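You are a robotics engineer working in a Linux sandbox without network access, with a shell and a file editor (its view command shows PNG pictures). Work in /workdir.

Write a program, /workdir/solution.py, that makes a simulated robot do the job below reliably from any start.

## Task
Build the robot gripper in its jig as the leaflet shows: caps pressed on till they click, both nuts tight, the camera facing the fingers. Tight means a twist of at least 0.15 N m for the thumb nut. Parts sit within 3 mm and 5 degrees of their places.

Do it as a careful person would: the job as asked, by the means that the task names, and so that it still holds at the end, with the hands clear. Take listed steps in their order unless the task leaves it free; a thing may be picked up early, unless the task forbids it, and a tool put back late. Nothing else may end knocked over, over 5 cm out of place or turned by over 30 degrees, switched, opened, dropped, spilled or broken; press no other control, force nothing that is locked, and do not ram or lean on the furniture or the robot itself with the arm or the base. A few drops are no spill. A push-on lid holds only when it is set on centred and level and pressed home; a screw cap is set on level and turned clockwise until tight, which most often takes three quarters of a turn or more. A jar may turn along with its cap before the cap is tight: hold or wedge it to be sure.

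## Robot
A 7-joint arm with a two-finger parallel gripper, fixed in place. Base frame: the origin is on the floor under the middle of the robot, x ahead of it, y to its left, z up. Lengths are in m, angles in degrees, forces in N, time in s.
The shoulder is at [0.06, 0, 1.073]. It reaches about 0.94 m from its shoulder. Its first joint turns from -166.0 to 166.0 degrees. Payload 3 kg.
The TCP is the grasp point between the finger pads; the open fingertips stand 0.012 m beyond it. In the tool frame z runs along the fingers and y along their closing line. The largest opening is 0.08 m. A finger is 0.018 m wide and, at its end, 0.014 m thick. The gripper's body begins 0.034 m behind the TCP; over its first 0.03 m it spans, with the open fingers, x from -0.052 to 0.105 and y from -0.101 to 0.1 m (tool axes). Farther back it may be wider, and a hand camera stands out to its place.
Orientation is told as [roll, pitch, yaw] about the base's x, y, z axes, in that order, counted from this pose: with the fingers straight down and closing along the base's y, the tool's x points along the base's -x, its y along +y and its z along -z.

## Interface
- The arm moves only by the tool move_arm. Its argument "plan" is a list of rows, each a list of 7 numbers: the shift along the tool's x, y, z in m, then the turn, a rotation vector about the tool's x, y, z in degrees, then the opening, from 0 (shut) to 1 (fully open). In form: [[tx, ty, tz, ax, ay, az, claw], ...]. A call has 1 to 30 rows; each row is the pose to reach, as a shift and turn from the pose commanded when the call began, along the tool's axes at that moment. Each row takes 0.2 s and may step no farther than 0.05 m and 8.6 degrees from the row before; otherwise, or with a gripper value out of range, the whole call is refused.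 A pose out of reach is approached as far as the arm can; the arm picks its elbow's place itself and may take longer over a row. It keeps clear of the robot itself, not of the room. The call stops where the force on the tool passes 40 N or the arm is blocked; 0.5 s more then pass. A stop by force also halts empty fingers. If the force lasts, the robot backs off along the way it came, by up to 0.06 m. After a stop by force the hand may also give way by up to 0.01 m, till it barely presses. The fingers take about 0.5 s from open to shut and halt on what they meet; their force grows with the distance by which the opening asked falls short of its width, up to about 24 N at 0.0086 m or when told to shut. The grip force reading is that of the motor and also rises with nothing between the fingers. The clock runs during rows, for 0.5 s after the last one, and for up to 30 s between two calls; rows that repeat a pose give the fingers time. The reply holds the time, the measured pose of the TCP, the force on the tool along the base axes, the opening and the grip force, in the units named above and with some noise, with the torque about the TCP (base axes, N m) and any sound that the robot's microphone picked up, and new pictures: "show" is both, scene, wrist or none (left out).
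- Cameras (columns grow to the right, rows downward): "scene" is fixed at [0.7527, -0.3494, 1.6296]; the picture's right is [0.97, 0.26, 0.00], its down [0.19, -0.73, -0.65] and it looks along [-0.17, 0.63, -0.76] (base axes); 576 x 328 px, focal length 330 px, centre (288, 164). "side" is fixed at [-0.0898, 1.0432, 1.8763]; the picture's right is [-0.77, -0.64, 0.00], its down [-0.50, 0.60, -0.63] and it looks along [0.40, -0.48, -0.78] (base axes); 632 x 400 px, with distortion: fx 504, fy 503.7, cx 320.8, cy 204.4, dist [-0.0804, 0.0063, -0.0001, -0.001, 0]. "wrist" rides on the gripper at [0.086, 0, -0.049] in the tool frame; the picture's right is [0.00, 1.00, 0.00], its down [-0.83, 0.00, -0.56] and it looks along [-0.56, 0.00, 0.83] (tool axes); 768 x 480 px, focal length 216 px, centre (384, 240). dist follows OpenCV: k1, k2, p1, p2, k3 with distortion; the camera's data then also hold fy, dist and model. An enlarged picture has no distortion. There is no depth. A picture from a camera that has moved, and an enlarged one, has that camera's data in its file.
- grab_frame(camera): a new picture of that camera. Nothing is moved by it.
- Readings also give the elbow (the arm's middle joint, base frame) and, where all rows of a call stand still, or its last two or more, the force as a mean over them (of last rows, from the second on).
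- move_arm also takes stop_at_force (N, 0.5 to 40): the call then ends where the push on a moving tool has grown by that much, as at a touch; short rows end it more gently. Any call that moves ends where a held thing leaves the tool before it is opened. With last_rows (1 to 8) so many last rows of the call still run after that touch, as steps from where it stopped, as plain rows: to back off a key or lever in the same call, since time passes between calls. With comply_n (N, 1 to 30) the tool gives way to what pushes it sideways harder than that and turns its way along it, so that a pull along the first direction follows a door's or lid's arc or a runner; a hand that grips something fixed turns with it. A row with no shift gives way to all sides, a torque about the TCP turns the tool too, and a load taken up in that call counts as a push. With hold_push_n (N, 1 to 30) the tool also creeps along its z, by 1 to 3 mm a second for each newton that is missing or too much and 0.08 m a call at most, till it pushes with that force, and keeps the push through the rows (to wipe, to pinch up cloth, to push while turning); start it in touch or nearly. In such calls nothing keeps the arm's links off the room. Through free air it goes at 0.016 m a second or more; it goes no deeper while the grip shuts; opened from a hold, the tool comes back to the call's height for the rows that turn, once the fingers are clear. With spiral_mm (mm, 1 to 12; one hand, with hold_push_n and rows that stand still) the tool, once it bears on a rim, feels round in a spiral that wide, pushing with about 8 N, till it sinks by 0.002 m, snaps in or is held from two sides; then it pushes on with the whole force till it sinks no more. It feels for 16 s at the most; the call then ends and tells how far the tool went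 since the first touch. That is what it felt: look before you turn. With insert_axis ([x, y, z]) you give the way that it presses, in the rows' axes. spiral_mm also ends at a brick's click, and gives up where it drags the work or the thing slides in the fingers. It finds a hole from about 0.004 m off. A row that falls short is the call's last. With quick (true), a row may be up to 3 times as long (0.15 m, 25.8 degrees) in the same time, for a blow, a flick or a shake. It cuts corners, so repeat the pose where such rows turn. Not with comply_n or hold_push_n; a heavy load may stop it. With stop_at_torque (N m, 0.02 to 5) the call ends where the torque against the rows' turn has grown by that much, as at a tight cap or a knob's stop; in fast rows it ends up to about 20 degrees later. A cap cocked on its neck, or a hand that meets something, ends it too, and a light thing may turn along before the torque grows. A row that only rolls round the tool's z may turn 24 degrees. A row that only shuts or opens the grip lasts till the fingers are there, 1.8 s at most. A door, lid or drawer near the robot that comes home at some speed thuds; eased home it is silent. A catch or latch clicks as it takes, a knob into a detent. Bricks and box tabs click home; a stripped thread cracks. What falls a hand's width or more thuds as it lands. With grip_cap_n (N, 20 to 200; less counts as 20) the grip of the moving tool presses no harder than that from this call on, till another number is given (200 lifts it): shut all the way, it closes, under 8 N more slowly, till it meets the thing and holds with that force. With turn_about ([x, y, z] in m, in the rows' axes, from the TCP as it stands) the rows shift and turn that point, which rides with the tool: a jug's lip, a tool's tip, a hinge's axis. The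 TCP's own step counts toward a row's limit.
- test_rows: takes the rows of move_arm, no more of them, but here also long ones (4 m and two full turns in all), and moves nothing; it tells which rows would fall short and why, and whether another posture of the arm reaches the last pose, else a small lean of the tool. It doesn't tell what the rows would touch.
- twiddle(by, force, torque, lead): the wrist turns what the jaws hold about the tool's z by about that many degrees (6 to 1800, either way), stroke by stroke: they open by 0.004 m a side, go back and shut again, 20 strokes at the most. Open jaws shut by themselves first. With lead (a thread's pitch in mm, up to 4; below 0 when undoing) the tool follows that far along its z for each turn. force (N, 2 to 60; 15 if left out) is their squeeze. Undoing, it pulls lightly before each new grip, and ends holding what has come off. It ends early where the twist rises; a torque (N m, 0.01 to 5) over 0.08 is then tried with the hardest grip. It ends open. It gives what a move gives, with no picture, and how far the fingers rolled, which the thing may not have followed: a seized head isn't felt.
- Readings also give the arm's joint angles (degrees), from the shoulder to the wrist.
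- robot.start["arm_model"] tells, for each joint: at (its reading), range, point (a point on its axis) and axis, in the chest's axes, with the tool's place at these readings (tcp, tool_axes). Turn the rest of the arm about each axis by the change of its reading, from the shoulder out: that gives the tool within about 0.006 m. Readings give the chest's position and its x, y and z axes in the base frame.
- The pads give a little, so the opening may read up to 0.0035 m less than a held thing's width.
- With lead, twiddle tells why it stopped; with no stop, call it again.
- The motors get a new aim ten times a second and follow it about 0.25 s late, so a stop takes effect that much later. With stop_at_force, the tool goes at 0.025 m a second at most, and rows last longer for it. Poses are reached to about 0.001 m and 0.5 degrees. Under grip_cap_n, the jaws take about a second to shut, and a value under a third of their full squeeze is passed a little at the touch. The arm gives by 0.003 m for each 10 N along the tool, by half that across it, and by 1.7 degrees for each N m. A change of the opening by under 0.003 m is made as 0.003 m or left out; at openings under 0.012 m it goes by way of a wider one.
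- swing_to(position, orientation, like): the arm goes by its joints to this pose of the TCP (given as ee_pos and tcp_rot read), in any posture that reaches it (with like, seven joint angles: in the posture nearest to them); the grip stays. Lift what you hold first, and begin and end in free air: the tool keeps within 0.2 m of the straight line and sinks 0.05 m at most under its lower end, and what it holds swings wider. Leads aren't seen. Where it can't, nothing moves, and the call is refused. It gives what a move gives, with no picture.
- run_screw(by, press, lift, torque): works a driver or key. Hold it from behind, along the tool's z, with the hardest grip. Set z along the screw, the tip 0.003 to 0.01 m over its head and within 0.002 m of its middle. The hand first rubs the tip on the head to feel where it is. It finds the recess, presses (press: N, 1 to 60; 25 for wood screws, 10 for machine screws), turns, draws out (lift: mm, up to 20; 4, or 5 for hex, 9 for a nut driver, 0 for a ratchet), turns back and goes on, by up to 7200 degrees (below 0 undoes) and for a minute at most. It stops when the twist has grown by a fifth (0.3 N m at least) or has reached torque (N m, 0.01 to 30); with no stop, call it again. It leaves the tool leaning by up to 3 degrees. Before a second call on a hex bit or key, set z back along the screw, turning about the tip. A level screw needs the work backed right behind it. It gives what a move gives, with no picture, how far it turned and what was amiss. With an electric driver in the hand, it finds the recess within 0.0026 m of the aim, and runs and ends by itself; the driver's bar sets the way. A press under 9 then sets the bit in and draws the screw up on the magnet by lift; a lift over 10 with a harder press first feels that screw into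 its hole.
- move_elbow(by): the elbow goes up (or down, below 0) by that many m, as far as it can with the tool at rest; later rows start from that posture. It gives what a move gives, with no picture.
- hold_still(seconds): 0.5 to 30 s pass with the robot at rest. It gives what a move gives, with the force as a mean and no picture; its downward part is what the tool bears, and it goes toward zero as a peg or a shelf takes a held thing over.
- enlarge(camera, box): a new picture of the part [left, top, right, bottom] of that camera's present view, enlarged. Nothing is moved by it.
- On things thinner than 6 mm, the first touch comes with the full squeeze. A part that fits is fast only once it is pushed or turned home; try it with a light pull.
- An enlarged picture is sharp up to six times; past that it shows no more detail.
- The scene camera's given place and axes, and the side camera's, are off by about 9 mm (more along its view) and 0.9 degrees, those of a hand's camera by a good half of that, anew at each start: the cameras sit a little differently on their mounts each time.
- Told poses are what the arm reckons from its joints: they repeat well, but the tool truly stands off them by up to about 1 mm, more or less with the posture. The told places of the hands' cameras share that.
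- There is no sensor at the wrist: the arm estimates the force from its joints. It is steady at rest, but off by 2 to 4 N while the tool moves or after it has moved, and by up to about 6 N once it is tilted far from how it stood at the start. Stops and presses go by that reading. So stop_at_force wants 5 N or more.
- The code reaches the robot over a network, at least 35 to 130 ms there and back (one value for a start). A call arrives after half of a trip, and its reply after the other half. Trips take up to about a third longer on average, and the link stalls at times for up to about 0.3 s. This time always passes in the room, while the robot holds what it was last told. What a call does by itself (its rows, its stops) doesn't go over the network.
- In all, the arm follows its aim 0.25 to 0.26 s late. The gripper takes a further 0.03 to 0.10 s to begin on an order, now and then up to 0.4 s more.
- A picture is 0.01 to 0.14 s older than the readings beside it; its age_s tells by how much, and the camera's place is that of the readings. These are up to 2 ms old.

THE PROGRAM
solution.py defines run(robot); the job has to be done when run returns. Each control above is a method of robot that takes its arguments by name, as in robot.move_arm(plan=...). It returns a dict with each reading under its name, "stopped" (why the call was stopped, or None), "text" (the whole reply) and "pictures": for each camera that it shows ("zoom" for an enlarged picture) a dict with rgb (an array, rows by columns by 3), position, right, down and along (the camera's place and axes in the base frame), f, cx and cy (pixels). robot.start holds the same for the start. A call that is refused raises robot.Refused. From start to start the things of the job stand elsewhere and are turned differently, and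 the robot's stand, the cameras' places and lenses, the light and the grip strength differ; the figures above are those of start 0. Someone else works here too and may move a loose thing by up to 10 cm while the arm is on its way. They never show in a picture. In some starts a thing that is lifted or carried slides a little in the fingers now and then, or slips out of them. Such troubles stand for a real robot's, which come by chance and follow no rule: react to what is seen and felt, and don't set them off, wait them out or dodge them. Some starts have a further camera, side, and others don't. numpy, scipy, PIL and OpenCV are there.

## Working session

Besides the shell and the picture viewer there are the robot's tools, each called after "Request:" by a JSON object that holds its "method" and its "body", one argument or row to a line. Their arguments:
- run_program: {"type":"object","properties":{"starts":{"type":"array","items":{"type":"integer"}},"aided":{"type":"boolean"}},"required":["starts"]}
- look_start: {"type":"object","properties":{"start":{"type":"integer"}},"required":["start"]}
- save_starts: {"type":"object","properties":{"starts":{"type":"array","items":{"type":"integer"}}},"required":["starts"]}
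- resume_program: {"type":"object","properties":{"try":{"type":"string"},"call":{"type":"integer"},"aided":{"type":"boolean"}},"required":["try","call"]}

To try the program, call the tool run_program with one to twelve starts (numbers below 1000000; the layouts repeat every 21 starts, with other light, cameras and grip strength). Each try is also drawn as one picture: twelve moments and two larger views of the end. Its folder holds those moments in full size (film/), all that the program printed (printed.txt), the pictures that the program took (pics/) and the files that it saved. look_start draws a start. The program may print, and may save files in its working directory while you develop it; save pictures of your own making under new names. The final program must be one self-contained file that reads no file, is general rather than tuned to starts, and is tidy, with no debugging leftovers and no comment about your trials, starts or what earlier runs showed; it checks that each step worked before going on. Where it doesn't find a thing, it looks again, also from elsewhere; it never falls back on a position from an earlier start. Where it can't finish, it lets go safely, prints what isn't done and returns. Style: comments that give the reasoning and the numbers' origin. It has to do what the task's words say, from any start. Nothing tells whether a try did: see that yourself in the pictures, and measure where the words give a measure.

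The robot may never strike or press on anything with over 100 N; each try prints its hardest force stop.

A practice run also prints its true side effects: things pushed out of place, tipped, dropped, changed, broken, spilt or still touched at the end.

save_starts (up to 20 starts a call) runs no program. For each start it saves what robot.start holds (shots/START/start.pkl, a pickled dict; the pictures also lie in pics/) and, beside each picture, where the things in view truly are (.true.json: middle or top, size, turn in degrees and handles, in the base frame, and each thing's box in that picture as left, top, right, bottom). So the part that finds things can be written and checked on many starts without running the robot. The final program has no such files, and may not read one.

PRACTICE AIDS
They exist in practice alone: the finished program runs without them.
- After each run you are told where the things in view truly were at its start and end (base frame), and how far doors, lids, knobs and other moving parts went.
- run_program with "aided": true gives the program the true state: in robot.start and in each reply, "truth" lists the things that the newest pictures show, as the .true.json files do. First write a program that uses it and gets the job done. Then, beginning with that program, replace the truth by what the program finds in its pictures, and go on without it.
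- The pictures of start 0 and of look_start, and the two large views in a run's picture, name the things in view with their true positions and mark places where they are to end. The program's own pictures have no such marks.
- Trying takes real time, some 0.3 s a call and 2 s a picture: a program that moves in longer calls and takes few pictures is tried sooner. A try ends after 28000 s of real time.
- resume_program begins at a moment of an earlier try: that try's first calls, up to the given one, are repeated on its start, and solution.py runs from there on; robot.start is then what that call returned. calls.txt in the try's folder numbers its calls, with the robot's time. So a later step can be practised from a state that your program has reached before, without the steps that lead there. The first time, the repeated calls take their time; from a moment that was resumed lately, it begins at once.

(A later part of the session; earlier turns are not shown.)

```bash
cd /workdir; cat src/80_job.py; cat devwrap.py mk.py lg.sh; ls probes runs
```

```text
# ---------------------------------------------------------------- handling the parts

PITCHES = (0, 15, -15, 30, -30, 45)


class Lost(Exception):
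    """The part has left the jaws."""


class Builder:
    """Fetches each part, sets it in its seat and checks it."""

    def __init__(self, robot):
        self.arm = Arm(robot)
        self.bench = Bench(self.arm)
        self.kind = self.grasp = self.held = None        # what is in the jaws, by which grasp, its pose in the tool

    def build(self):
        self.bench.set_up()
        self.bench.find_fixtures()
        self.bench.scan()
        for step in STEPS:
            self.do(step)

    def do(self, step):
        seat = self.bench.jig @ step.seat
        seats = seatings(self.bench.relief((step.kind.shape, seat)), step, seat)
        suited = [grasp._replace(cost=grasp.cost + seats[k][0], seat=seats[k][1:])
                  for k, grasp in enumerate(grasps(step.kind)) if k in seats]
        for _ in range(12):
            try:
                if not self.pick(step.kind, suited):
                    continue
                if self.grasp.seat is not None and self.insert(step):
                    self.bench.built.append(step)
                    return
                self.put_down(suited)
            except Lost:
                self.recover()
        raise GiveUp(f"the {step.name} couldn't be fitted")

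    def recover(self):
        """Looks for a part that has fallen: it lies near the way that the hand has just come."""
        arm, bench = self.arm, self.bench
        kind, self.kind = self.kind, None
        spot = apply(inv(bench.jig), arm.T[:3, 3])
        arm.opening = 80.0
        arm.go(shifted(arm.T, z=bench.jig[2, 3] + 200 - arm.T[2, 3]))
        bench.review(arm.look(around(apply(bench.jig, (*spot[:2], 0)), 130)))

    def choose(self, part, suited):
        """A grasp that also suits the seat if there is one, else any that gets the part off the table."""
        relief = self.bench.relief()
        return best_grasp(relief, part.T, suited) or best_grasp(relief, part.T, grasps(part.kind, PITCHES))

    def pick(self, kind, suited):
        arm, bench = self.arm, self.bench
        for turn in (0, 60, -60):
            if not bench.sightings(kind):
                bench.scan(turn, kind)
        if not bench.sightings(kind):
            raise GiveUp(f"no {kind.name} was found")
        part = bench.sightings(kind)[0]
        grasp = self.choose(part, suited)
        if grasp is None:
            raise GiveUp(f"the {kind.name} can't be got hold of")
        arm.opening = grasp.opening
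        bench.travel(part.T @ grasp.tool @ pose(z=-75))
        middle = apply(part.T, kind.middle * (1, 1, 0))
        first = arm.look(np.r_[around(middle, 55), apply(part.T, kind.shape.corners)])
        bench.review(first)
        near = [part for part in bench.sightings(kind) if np.linalg.norm(apply(part.T, kind.middle)[:2] - middle[:2]) < 30]
        if not near:
            return False
        T, support = bench.refit(near[0], first, kind.twins)
        bench.forget(near[0])
        if support < 0.45:
            return False
        part = Loose(1.0, kind, T)
        bench.loose.append(part)
        grasp = self.choose(part, suited)
        if grasp is None:
            return False
        target = T @ grasp.tool
        arm.opening = grasp.opening
        if not (bench.travel(shifted(target, z=kind.height - grasp.hold.z + 3)) and arm.feel(target, 3, TOUCH)):
            return False
        second = arm.look(np.r_[apply(T, kind.shape.corners), around(apply(T, grasp.hold[:3]), 16)])
        T, support = bench.refit(part, second)
        off = apply(inv(arm.T) @ T, grasp.hold[:3]) - apply(inv(grasp.tool), grasp.hold[:3])
        if support < 0.45 or np.abs(off).max() > 2:
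            return False
        arm.grip(0)
        if abs(arm.width - grasp.hold.width + 0.5) > 3:
            arm.grip(grasp.opening)
            return False
        bench.forget(part)
        self.kind, self.grasp = kind, grasp
        self.held = shifted(inv(grasp.tool), off[0], 0, off[2])
        return True

    def still_held(self):
        if self.arm.width < self.grasp.hold.width - 6 or "left the tool" in (self.arm.stopped or ""):
            raise Lost

    def carry(self, T):
        """Takes the held part to the pose T."""
        self.bench.travel(T @ inv(self.held), apply(self.held, self.kind.underside))
        self.still_held()

    def refit_held(self, picture):
        """Finds the part's pose in the jaws anew: it may have slid or tipped between them."""
        kind, view = self.kind, inv(self.arm.mount)
        pivot = apply(self.held, self.grasp.hold[:3])
        sights = [(picture, kind.shape, lambda x: view @ about(pivot, twist(x)) @ self.held,
                   [(jaws_shape(round(picture.width)), view)])]
        fit = Fit(sights, [0.5, 0.3, 0.4, 0.7, 1.0, 1.5 * bool(kind.period)])
        starts = [fit.x]
        if fit.support < 0.8:
            starts += [(x, 0, z, 0, tip, 0) for x in (-4, 0, 4) for z in (0, 3, 6, 9) for tip in range(-24, 25, 6)]
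        slid = max((Fit(sights, [4, 0.4, 5, 1.5, 15, 2 * bool(kind.period)], start=start) for start in starts),
                   key=lambda fit: fit.count)
        if slid.count > 1.03 * fit.count or np.abs(fit.x[[0, 2, 4]] / (0.8, 0.8, 1.5)).max() > 1:
            fit = slid
        self.held = about(pivot, twist(fit.x)) @ self.held
        return fit.support > 0.4

    def look_at_held(self, *more):
        picture = self.arm.look(np.concatenate([apply(self.arm.T @ self.held, self.kind.shape.corners), *more]))
        if not self.refit_held(picture):
            raise GiveUp("held part not recognised")
        return picture

    def put_down(self, suited):
        """Sets the held part on a free spot, turned so that it can be taken anew by a grasp that suits its seat."""
        arm, bench, kind, grasp = self.arm, self.bench, self.kind, self.grasp
        relief, here = bench.relief(), apply(arm.T @ self.held, kind.middle)
        grid = np.stack(np.meshgrid(np.arange(-540, 541, 20), np.arange(-140, 181, 20)), -1).reshape(-1, 2)
        spots = apply(bench.jig, level(grid, 0))
        spots = spots[np.abs(np.linalg.norm(spots[:, :2] - SHOULDER[:2], axis=1) - 600) < 140]
        room = np.concatenate([kind.underside[::3] + (*15 * heading(a), 0) for a in range(0, 360, 60)])
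        best = None
        for spot in sorted(spots, key=lambda spot: np.linalg.norm(spot - here)):
            for yaw in range(0, 360, 20):
                T = pose(*spot, yaw) @ pose(*-kind.middle[:2])
                if relief.rise(T, room) > 0.5:
                    continue
                down = best_grasp(relief, shifted(T, z=1.5), [grasp._replace(tool=inv(self.held), cost=0)])
                again = down and best_grasp(relief, T, suited[:12])
                if again:
                    cost = down.cost + again.cost + np.linalg.norm(spot - here) / 100
                    if best is None or cost < best[0]:
                        best = cost, T, down.opening
            if best and np.linalg.norm(spot - here) > np.linalg.norm(best[1][:3, 3] - here) + 60:
                break
        if best is None:
            raise GiveUp(f"there is no room to take the {kind.name} anew")
        _, T, opening = best
        self.carry(shifted(T, z=16))
        self.look_at_held()
        arm.feel(shifted(T, z=-1.0) @ inv(self.held), 1.5, TOUCH)
        self.still_held()
        self.let_go(opening)
        bench.loose.append(Loose(1.0, kind, T))

    def let_go(self, opening):
        arm = self.arm
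        arm.grip(opening)
        arm.feel(shifted(arm.T, z=self.kind.height - self.grasp.hold.z + 5), 4, 15)
        self.kind = None

    def insert(self, step):
        """True once the held part is in its seat; False if it is still held and has to be taken anew."""
        arm, bench, kind = self.arm, self.bench, self.kind
        planned = self.grasp.seat[0]
        turn = inv(bench.jig @ step.seat) @ planned
        for _ in range(3):
            self.carry(shifted(planned, z=step.entry + 18))
            picture = self.look_at_held(apply(planned, kind.shape.corners), around(apply(planned, self.grasp.hold[:3]), 25))
            seat = seat_among(step, bench.measure(picture, [(kind.shape, arm.T @ self.held)])) @ turn
            home = seat @ inv(self.held)
            room = roomiest(bench.relief((kind.shape, planned)), planned @ inv(self.held), self.grasp.hold.width,
                            step.slide + 1)
            if not room or not in_reach(home) or tilt_of(home @ DOWN) > (4 if kind in (CAP, NUT) else 12):
                return False
            _, opening, rise = room
            for height in (step.entry + 9, step.entry + 2.5):
                arm.feel(shifted(home, z=height), 2, TOUCH)
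                self.still_held()
            arm.feel(shifted(home, z=rise or -1.0), 1.2, 8)
            short = arm.T[2, 3] - home[2, 3] - rise
            self.note(step, untwist(inv(seat) @ arm.T @ self.held), untwist(inv(planned) @ seat))
            self.still_held()
            if short >= 2.5 and kind not in (CAP, NUT):
                arm.follow([arm.T] * 3, hold_push_n=8, spiral_mm=3)
                self.note(step, untwist(inv(seat) @ arm.T @ self.held), 'spiral')
                short = arm.T[2, 3] - home[2, 3] - rise
            if short < 2.5 or kind in (CAP, NUT):
                break
            arm.feel(shifted(arm.T, z=step.entry + 6 - short), 3, 15)
        else:
            return False
        if kind is CAP:
            arm.feel(shifted(home, z=-8), 0.7, 26)
            self.note(step, arm.T[2, 3] - home[2, 3])
        if kind is NUT:
            for _ in range(4):
                arm.note(arm.robot.twiddle(by=1800, force=15, torque=0.22, lead=0.8))
                self.note(step, arm.T[2, 3] - home[2, 3])
                if arm.T[2, 3] - home[2, 3] < 1:
                    break
        self.let_go(opening)
        arm.follow(between(arm.T, shifted(home, z=50), 10) + [shifted(home, z=50)])
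        return self.check(step)

    def note(self, *a):
        pass

    def check(self, step):
        arm, bench, kind = self.arm, self.bench, step.kind
        nominal = bench.jig @ step.seat
        picture = arm.look(np.r_[apply(nominal, kind.shape.corners), around(apply(nominal, kind.middle), 40)])
        seat = seat_among(step, bench.measure(picture, [(kind.shape, nominal)]))
        view = inv(picture.camera)
        sights = [(picture, kind.shape, lambda x: view @ seat @ about(kind.middle, twist(x)),
                   bench.blockers(picture, bench.things()))]
        fits = [Fit(sights, [1, 1, 6, 2, 2, 3 * bool(kind.period)], start=[0, 0, z, 0, 0, 0]) for z in range(0, 13, 3)]
        fit = max(fits, key=lambda fit: fit.count)
        if fit.support < 0.3:
            raise GiveUp('not seated')
        return True


def run(robot):
    try:
        Builder(robot).build()
    except GiveUp as reason:
        print("Not done:", reason)


# ================================================================ DEV ONLY
import pickle as _pk, time as _tm, base64 as _b64, traceback as _tb, zlib as _zl
np.set_printoptions(suppress=True, linewidth=200, precision=2)
_LOG = open('log.txt', 'w'); _S = dict(calls=0, pics=0, t0=_tm.time(), pic=None, builder=None)
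def _log(*a):
    print('[%d %.0f]' % (_S['calls'], _tm.time() - _S['t0']), *a, file=_LOG); _LOG.flush()
class _Robot:
    def __init__(s, r): s._r = r; s.start = r.start; s.Refused = r.Refused
    def __getattr__(s, n):
        f = getattr(s._r, n)
        def g(**k):
            _S['calls'] += 1
            r = f(**k)
            if n not in ('enlarge', 'grab_frame'):
                extra = {a: b for a, b in r.items() if a not in ('clock','ee_pos','tcp_rot','wrist_force','moment','width','finger_force','joint angles','elbow','chest position','chest axes','text','pictures','stopped','truth','mean force') and b is not None and not a.startswith(('joints allow','stopped in'))}
                _log('   ', n, len(k.get('plan', ())), {a: b for a, b in k.items() if a != 'plan'} or '', 't%.0f' % r['clock'], np.array(r['ee_pos']) * 1000, np.array(r['tcp_rot']), 'F', np.array(r['wrist_force']), 'w%.1f' % (r['width'] * 1000), 'g%.0f' % r['finger_force'], 'J', np.array(r['joint angles']).round().astype(int), 'STOP ' + str(r['stopped']).split('; the commanded')[0] if r.get('stopped') else '', extra or '')
                if n != 'move_arm' or 'spiral_mm' in k or 'click' in r['text'] or 'thud' in r['text']: _log('      TEXT', r['text'][:900].replace('\n', ' | '))
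            return r
        return g
_look = Arm.look
def _look2(s, points=None):
    p = _look(s, points); p.n = _S['calls']; _S['pic'] = p
    _pk.dump((dict(rgb=cv2.imencode('.png', p.rgb)[1], f=p.f, cx=p.cx + .5, cy=p.cy + .5), p.tool, s.mount, p.width, _state(_S['builder'])), open('p%03d.pkl' % p.n, 'wb'))
    _log('    look f=%.0f' % p.f); return p
Arm.look = _look2
_fit = Fit.__init__
def _fit2(s, *a, **k):
    _fit(s, *a, **k); _S.setdefault('fits', []).append(s)
Fit.__init__ = _fit2
def _draw(name, fits):
    p = _S['pic']; im = (255 * (p.rgb[..., ::-1] / 255.) ** 0.6).astype(np.uint8).copy()
    for f in fits:
        for e, place in getattr(f, 'seen', []):
            if e.picture is not p: continue
            T = place(f.x); uv = p.pixels(apply(T, e.points)); ok = (e.weight > 0) & (np.abs(e.misses(T)) < 0.3)
            for (u, v), o in zip(np.rint(uv).astype(int), ok):
                if 0 <= u < im.shape[1] and 0 <= v < im.shape[0]: im[v, u] = (0, 255, 0) if o else (0, 0, 255)
    cv2.putText(im, name, (4, 14), 0, 0.5, (0, 255, 255), 1)
    cv2.imwrite('o%03d_%s.jpg' % (p.n, name.split()[0]), im, [1, 92])
def _fmt(v):
    if isinstance(v, np.ndarray) and v.shape == (4, 4): return str(np.r_[v[:3, 3], yaw_of(v)])
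    if isinstance(v, Loose): return '%s %.2f %s' % (v.kind.name, v.score, _fmt(v.T))
    if isinstance(v, Grasp): return 'grasp(hold %s tool %s pitch %s open %.1f cost %.1f seat %s)' % (tuple(v.hold)[:5], _fmt(v.tool @ DOWN), v.pitch, v.opening, v.cost, v.seat and v.seat[1:])
    if isinstance(v, (Step, Kind)): return v.name
    if isinstance(v, tuple): return '(' + ', '.join(_fmt(x) for x in v) + ')'
    if isinstance(v, (list, dict, Picture)): return '.'
    if isinstance(v, float): return '%.2f' % v
    return str(v) if len(str(v)) < 80 else '.'
def _trace(cls, name, fits=0, pre=False):
    f = getattr(cls, name, None)
    if f is None: return
    def g(s, *a, **k):
        if name == 'refit' and _S.get('in_review'): return f(s, *a, **k)
        if name == 'review': _S['in_review'] = True
        if pre: _log('>', name, *[_fmt(x) for x in a])
        n0 = len(_S.setdefault('fits', [])); t = _tm.process_time()
        h0 = getattr(s, 'held', None); r = f(s, *a, **k)
        if name == 'refit_held': pv = apply(h0, s.grasp.hold[:3]); _log('      HELD', s.kind.name, tuple(s.grasp.hold)[:4], untwist(pose(*-pv) @ s.held @ inv(h0) @ pose(*pv)))
        if name == 'review': _S['in_review'] = False
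        _log('<', name, *[_fmt(x) for x in a], '->', _fmt(r), 'cpu %.1f' % (_tm.process_time() - t))
        if fits:
            fs = _S['fits'][n0:]
            for q in sorted(fs, key=lambda q: -q.count)[:fits]: _log('      fit sup %.2f share %.2f n %d x' % (q.support, q.share, q.count), q.x[:30], 'err', q.error[:6])
            if fs and _S['pic'] is not None: _draw(name + ' ' + ' '.join(_fmt(x) for x in a)[:40], [max(fs, key=lambda q: q.count)])
            del _S['fits'][n0:]
        elif name in ('review', 'set_up', 'find_fixtures'): del _S['fits'][n0:]
        if name == 'scan': _log('      loose', '; '.join(_fmt(x) for x in s.loose))
        if name == 'find_fixtures': _log('      fixtures', *[_fmt(inv(s.jig) @ T) for _, T in s.fixtures], 'jig', _fmt(s.jig), 'mount', untwist(inv(s.arm.told_mount) @ s.arm.mount))
        if name in ('scan', 'do', 'pick'): _save()
        return r
    setattr(cls, name, g)
_KINDS = {st.kind.name: st.kind for st in STEPS}
def _state(b):
    be = b.bench; shapes = [f[0] for f in FIXTURES]
    return dict(mount=b.arm.mount, told=b.arm.told_mount, lens={k: v for k, v in b.arm.lens.items() if k in ('f', 'cx', 'cy')}, opening=b.arm.opening, jig=be.jig, T=b.arm.T, width=b.arm.width,
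                fixtures=[(shapes.index(s), T) for s, T in be.fixtures], loose=[(p.score, p.kind.name, p.T) for p in be.loose], built=[STEPS.index(s) for s in be.built],
                kind=b.kind and b.kind.name, held=b.held, grasp=b.grasp and (tuple(b.grasp.hold), *b.grasp[1:]))
def _restore(b, st):
    be = b.bench; a = b.arm
    a.mount, a.told_mount, a.opening = st['mount'], st['told'], st['opening']; a.lens = dict(st['lens'], rgb=np.zeros((480, 768, 3), np.uint8))
    be.jig = st['jig']; be.fixtures = [(FIXTURES[k][0], T) for k, T in st['fixtures']]
    be.loose = [Loose(s, _KINDS[n], T) for s, n, T in st['loose']]; be.built = [STEPS[k] for k in st['built']]
    b.kind = st['kind'] and _KINDS[st['kind']]; b.held = st['held']; b.grasp = st['grasp'] and Grasp(Hold(*st['grasp'][0]), *st['grasp'][1:])
def _save():
    b = _S['builder']
    if b.kind is None:
        _pk.dump(_state(b), open('s%03d.pkl' % _S['calls'], 'wb')); _log('SAVED', _S['calls'], 'built', len(b.bench.built))
for _n in ('set_up', 'find_fixtures', 'scan', 'review'): _trace(Bench, _n)
_trace(Bench, 'refit', 3); _trace(Bench, 'measure', 1)
for _n in ('refit_held', 'check', 'seated'): _trace(Builder, _n, 1)
for _n in ('choose', 'note'): _trace(Builder, _n)
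for _n in ('do', 'pick', 'put_down', 'insert', 'press', 'tighten', 'recover'): _trace(Builder, _n, pre=True)
_init = Builder.__init__
def _init2(s, robot):
    if _RESUME:
        robot.start = dict(robot.start, pictures={'wrist': dict(right=[1, 0, 0], down=[0, 1, 0], along=[0, 0, 1], position=[0, 0, 0])})
    _init(s, robot); _S['builder'] = s
    if _RESUME:
        _restore(s, _pk.loads(_zl.decompress(_b64.b64decode(_RESUME[1])))); _S['calls'] = _RESUME[0]
        s.bench.set_up = s.bench.find_fixtures = lambda: None
        scan = s.bench.scan; s.bench.scan = lambda *a, **k: scan(*a, **k) if a or k else None
        do = s.do; s.do = lambda step: None if step in s.bench.built else do(step)
    do2 = s.do
    def do3(step):
        if STEPS.index(step) >= _UNTIL: raise GiveUp('dev stop')
        return do2(step)
    s.do = do3
Builder.__init__ = _init2
_run = run
def run(robot):
    try: _run(_Robot(robot))
    except Exception: _log(_tb.format_exc()); print(_tb.format_exc())
    b = _S['builder']; print('built', len(b.bench.built), 'calls', _S['calls'], 'real %.0f s' % (_tm.time() - _S['t0']), 'cpu %.0f' % _tm.process_time())
"""mk.py [until] [run call [statefile]] [+probe.py] -> dev solution.py"""
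import sys,glob,base64,zlib,ast,pickle
extra=[a[1:] for a in sys.argv if a.startswith('+')]; a=[x for x in sys.argv if not x.startswith('+')]
until=int(a[1]) if len(a)>1 else 99
res=None
if len(a)>3:
    d=glob.glob(f'/workdir/runs/{a[2]}*')[0]
    st=pickle.load(open(f'{d}/{a[4]}.pkl' if len(a)>4 else f'{d}/s{int(a[3]):03d}.pkl','rb'))
    if isinstance(st,tuple): st=st[-1]
    res=(int(a[3]),base64.b64encode(zlib.compress(pickle.dumps(st))).decode())
src=''.join(open(f).read() for f in sorted(glob.glob('/workdir/src/[0-8]*.py')))
src+=f'\n_UNTIL={until}\n_RESUME={res!r}\n'+open('/workdir/devwrap.py').read()+''.join(open(f).read() for f in extra)
ast.parse(src); open('/workdir/solution.py','w').write(src); print(len(src.splitlines()),'lines')
#!/bin/bash
# lg.sh run [from call] [to call]
awk -v a=${2:-0} -v b=${3:-99999} '{n=substr($1,2)+0; if(substr($1,1,1)!="[" || (n>=a && n<=b)) print}' runs/$1*/log.txt | grep -vE 'look f=|< review|SAVED' | sed -E 's/ J \[[^]]*\]//; s/\{.stop_at_force.: ([0-9.]+)\}/sf\1/; s/ cpu [0-9.]+//; s/ +/ /g; s/move_arm/mv/; s/the force on the tool changed by as much as was asked/force/' | cut -c1-${W:-170}
probes:
finger.py
frame.py
nut1.py
nut2.py
nut3.py
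scan.py

runs:
002_start1
003_start0
004_start0
005_start0
006_start0
007_start0
008_start0
009_start1
009_start10
009_start12
009_start17
009_start3
009_start4
009_start8
009_start9
010_start0
011_start0
012_start0
013_start0
014_start0
015_start0
016_start0
017_start0
018_start0
019_start0
020_start0
021_start0
021_start1
021_start3
021_start4
022_start4
023_start4
024_start4
025_start4
```

View /workdir/start0/pics/000_scene.png

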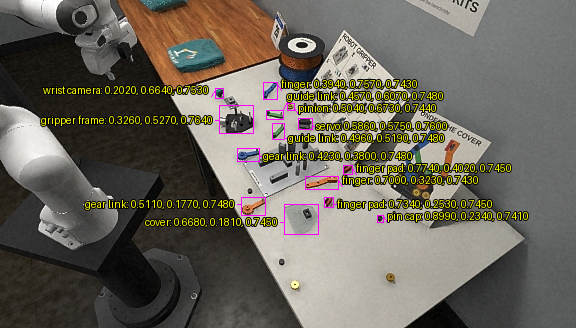

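```bash
cd /workdir; ls runs/021_start4 | head -30; ls runs/021_start4/film runs/025_start4 | head -60; cat rf.py dev.py truth.py mont.py; cat probes/nut3.py
```

```text
calls.txt
film
film.png
log.txt
o035_refit.jpg
o038_refit.jpg
o042_measure.jpg
o042_refit_held.jpg
o049_check.jpg
o049_measure.jpg
o052_refit.jpg
o055_refit.jpg
o060_measure.jpg
o060_refit_held.jpg
o068_check.jpg
o068_measure.jpg
o070_refit.jpg
o073_refit.jpg
o078_measure.jpg
o078_refit_held.jpg
o085_check.jpg
o085_measure.jpg
o087_refit.jpg
o090_refit.jpg
o093_measure.jpg
o093_refit_held.jpg
o101_check.jpg
o101_measure.jpg
o103_refit.jpg
o106_refit.jpg
runs/021_start4/film:
00_0s.png
01_36s.png
02_90s.png
03_134s.png
04_197s.png
05_281s.png
06_439s.png
07_609s.png
08_751s.png
09_879s.png
10_1082s.png
11_1217s.png

runs/025_start4:
calls.txt
film
film.png
log.txt
pics
printed.txt
solution.py
"""refine parametric shapes on run pictures: each picture has its own pose."""
from dev import *
import cv2,re,os
from mont import mont
g=load('00','10','20','30','40','50','55','57','60','70'); globals().update({k:v for k,v in g.items() if not k.startswith('__')})
KINDS={s.kind.name:s.kind for s in STEPS}
class D(dict):
    __getattr__=dict.__getitem__
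# keep the sample index in Edges
src=open('src/30_fit.py').read().replace('self.tangents = shape.tangents[i]','self.tangents = shape.tangents[i]; self.index = i')
exec(src,g); Edges=g['Edges']; Fit=g['Fit']; Picture=g['Picture']
def getpic(run,n):
    d,tool,mount,width,st=pickle.load(open(glob.glob(f'runs/{run}*/p{n:03d}.pkl')[0],'rb'))
    d=dict(d,rgb=cv2.imdecode(d['rgb'],1)); return Picture(d,tool,mount,width),st
def things(st,skip=None):
    out=[(JIG,st['jig'])]+[(STEPS[k].kind.shape,st['jig']@STEPS[k].seat) for k in st['built'] if k!=skip]
    return out
def observations(runs,name):
    obs=[]; kind=KINDS[name]
    for run in runs:
        for f in sorted(glob.glob(f'runs/{run}*/p[0-9]*.pkl')):
            n=int(re.findall(r'p(\d+)\.pkl',f)[0]); pic,st=getpic(run,n)
            if pic.f<500 or st['jig'] is None: continue
            c=[(T,None,'loose') for s,k,T in st['loose'] if k==name]+[(st['jig']@STEPS[k].seat,k,'built') for k in st['built'] if STEPS[k].kind.name==name]
            if st['kind']==name: c.append((pic.tool@st['held'],None,'held'))
            for T,k,how in c:
                P=apply(inv(pic.camera)@T,kind.shape.corners)
                if P[:,2].min()<10 or pic.inside(pic.pixels(P)).mean()<.5 or pic.f/np.median(P[:,2])<4.5: continue
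                v=inv(pic.camera); bl=things(st,k)+[(jaws_shape(round(pic.width)),pic.tool)]
                if st['kind'] and how!='held': bl.append((KINDS[st['kind']].shape,pic.tool@st['held']))
                bl=[(s,v@U) for s,U in bl]
                sp=[1.5,1.5,.6,.2,.2,3*bool(kind.period)] if how!='held' else [1,.4,1,1,2,2*bool(kind.period)]
                fit=Fit([(pic,kind.shape,lambda x:v@T@about(kind.middle,twist(x)),bl)],sp)
                if fit.support>.7 and fit.count>100: obs.append(D(run=run,n=n,pic=pic,T=T,x=fit.x,sp=np.maximum(sp,.01),bl=bl,how=how,mid=kind.middle))
    return obs
def corners(f,p):
    s,r=f(p); return np.concatenate([np.asarray(x,float) for _,x in s]+list(r))
def refine(f,p,obs,fix='',reaches=(1.0,.7,.5,.35,.35)):
    p=D(p); keys=[k for k in p if k not in fix.split()]; K=len(keys)
    for reach in reaches:
        sh=Shape(*f(p)); dC=[(corners(f,D(p,**{k:p[k]+.01}))-sh.corners)/.01 for k in keys]; parts=[]
        for o in obs:
            pl=lambda x:inv(o.pic.camera)@o.T@about(o.mid,twist(x))
            T=pl(o.x); e=Edges(o.pic,sh,T,o.bl,1200); e.match(reach); r=e.misses(T)
            Jp=np.stack([(e.misses(pl(o.x+.01*np.eye(6)[k]))-r)/.01 for k in range(6)],1)
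            P0=e.points; en=sh.ends[e.index]; t=sh.share[e.index][:,None]; Js=[]
            for d in dC:
                e.points=P0+.01*(d[en[:,0]]*(1-t)+d[en[:,1]]*t); Js.append((e.misses(T)-r)/.01)
            parts.append([o,Jp,np.stack(Js,1),r,e.weight,max(reach/3,.7/e.scale),np.zeros(6)])
        m=np.zeros(K)
        for _ in range(4):
            A=np.eye(K)*4.0; b=np.zeros(K); keep=[]
            for o,Jp,Js,r,w0,wd,mp in parts:
                w=.3*w0/wd**2/(1+((r+Jp@mp+Js@m)/wd)**2)**2
                H=np.linalg.inv(Jp.T@(w[:,None]*Jp)+np.diag(1/o.sp**2)); B=Jp.T@(w[:,None]*Js); c=Jp.T@(w*r)+o.x/o.sp**2
                A+=Js.T@(w[:,None]*Js)-B.T@H@B; b+=Js.T@(w*r)-B.T@H@c; keep.append((H,B,c))
            m=-np.linalg.solve(A,b)
            for q,(H,B,c) in zip(parts,keep): q[6]=-H@(c+B@m)
        for k,d in zip(keys,m): p[k]+=d
        for q in parts: q[0]['x']=q[0].x+q[6]
    err=np.sqrt(np.diag(np.linalg.inv(A)))
    print(' '.join(f'{k}={p[k]:.2f}({e:.2f})' for k,e in zip(keys,err)), '| n',len(obs),'med',np.median(np.concatenate([np.abs(q[3][q[4]>0]) for q in parts])).round(3))
    for how in ('loose','held','built'):
        X=np.array([o.x for o in obs if o.how==how])
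        if len(X): print(how,len(X),'mean',X.mean(0),'sd',X.std(0))
    return p
def show(f,p,obs,out='v/a.png',cols=2,w=None):
    sh=Shape(*f(p)); ims=[]
    for o in obs: ims.append(overlay(g,o.pic,[(sh,o.T@about(o.mid,twist(o.x)))],[(s,o.pic.camera@U) for s,U in o.bl]))
    mont(ims,out,cols,w)
import sys,pickle,glob,json,time
import numpy as np
np.set_printoptions(suppress=True,linewidth=200,precision=2)
def load(*names):
    g={}
    src=''
    for n in names: src+=open(glob.glob(f'/workdir/src/{n}*.py')[0]).read()
    exec(compile(src,'src','exec'),g); return g
def overlay(g,pic,items,blockers=(),crop=None,gam=0.55,zoom=1):
    import cv2
    im=(255*(pic.rgb[...,::-1]/255.)**gam).astype(np.uint8).copy()
    if zoom!=1: im=cv2.resize(im,None,fx=zoom,fy=zoom,interpolation=cv2.INTER_CUBIC)
    inv=g['inv']; C=inv(pic.camera)
    for k,(shape,T) in enumerate(items):
        bl=[(s,C@U) for s,U in list(blockers)+[it for j,it in enumerate(items) if j!=k]]
        e=g['Edges'](pic,shape,C@T,bl,most=3000)
        for (u,v),o in zip(e.uv,e.outline):
            u,v=int(round((u+.5)*zoom-.5)),int(round((v+.5)*zoom-.5))
            if 0<=u<im.shape[1] and 0<=v<im.shape[0]: im[v,u]=(0,0,255) if o else (255,0,255)
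    return im
import json,glob
def truth(i):
    th={}
    for f in sorted(glob.glob(f'/workdir/shots/{i}/pics/*.true.json')):
        for t in json.load(open(f))['things']: th[(t['name'],tuple(t['centre']))]=t
    return list(th.values())
import sys, cv2, numpy as np
def mont(files, out, cols=3, w=None, labels=True):
    ims=[cv2.imread(f) if isinstance(f,str) else f for f in files]
    if w: ims=[cv2.resize(i,(w,int(i.shape[0]*w/i.shape[1])),interpolation=cv2.INTER_AREA if i.shape[1]>w else cv2.INTER_CUBIC) for i in ims]
    H=max(i.shape[0] for i in ims); W=max(i.shape[1] for i in ims)
    rows=(len(ims)+cols-1)//cols
    M=np.zeros((rows*H,cols*W,3),np.uint8)
    for k,i in enumerate(ims):
        r,c=divmod(k,cols); M[r*H:r*H+i.shape[0],c*W:c*W+i.shape[1]]=i
        if labels:
            t=files[k].split('/')[-1] if isinstance(files[k],str) else str(k)
            cv2.putText(M,t,(c*W+3,r*H+14),0,0.45,(0,255,255),1)
    cv2.imwrite(out,M)
if __name__=='__main__':
    mont(sys.argv[4:],sys.argv[1],int(sys.argv[2]),int(sys.argv[3]) or None)

def _probe(s):
    arm=s.arm
    def tr(tag):
        r=arm.robot.grab_frame(camera='wrist')
        _log(tag,[t for t in r.get('truth',[]) if 'nut' in str(t.get('name',t))])
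    arm.opening=arm.width
    tr('start')
    for t,f,by in ((0.22,15,200),(0.22,15,200),(0.22,40,200),(0.3,40,200),(0.45,40,200)):
        r=arm.robot.twiddle(by=by, force=f, torque=t, lead=0.8); arm.note(r); tr('after')
    arm.grip(0)
    for k in range(4):
        arm.follow([arm.T@pose(yaw=4)]*2); _log('   M',arm.reply['moment'],'yaw',arm.reply['tcp_rot'][2]); tr('turned')
    for k in range(4):
        arm.follow([arm.T@pose(yaw=-4)]*2); _log('   M',arm.reply['moment'],'yaw',arm.reply['tcp_rot'][2]); tr('undone')
Builder.build=_probe
```

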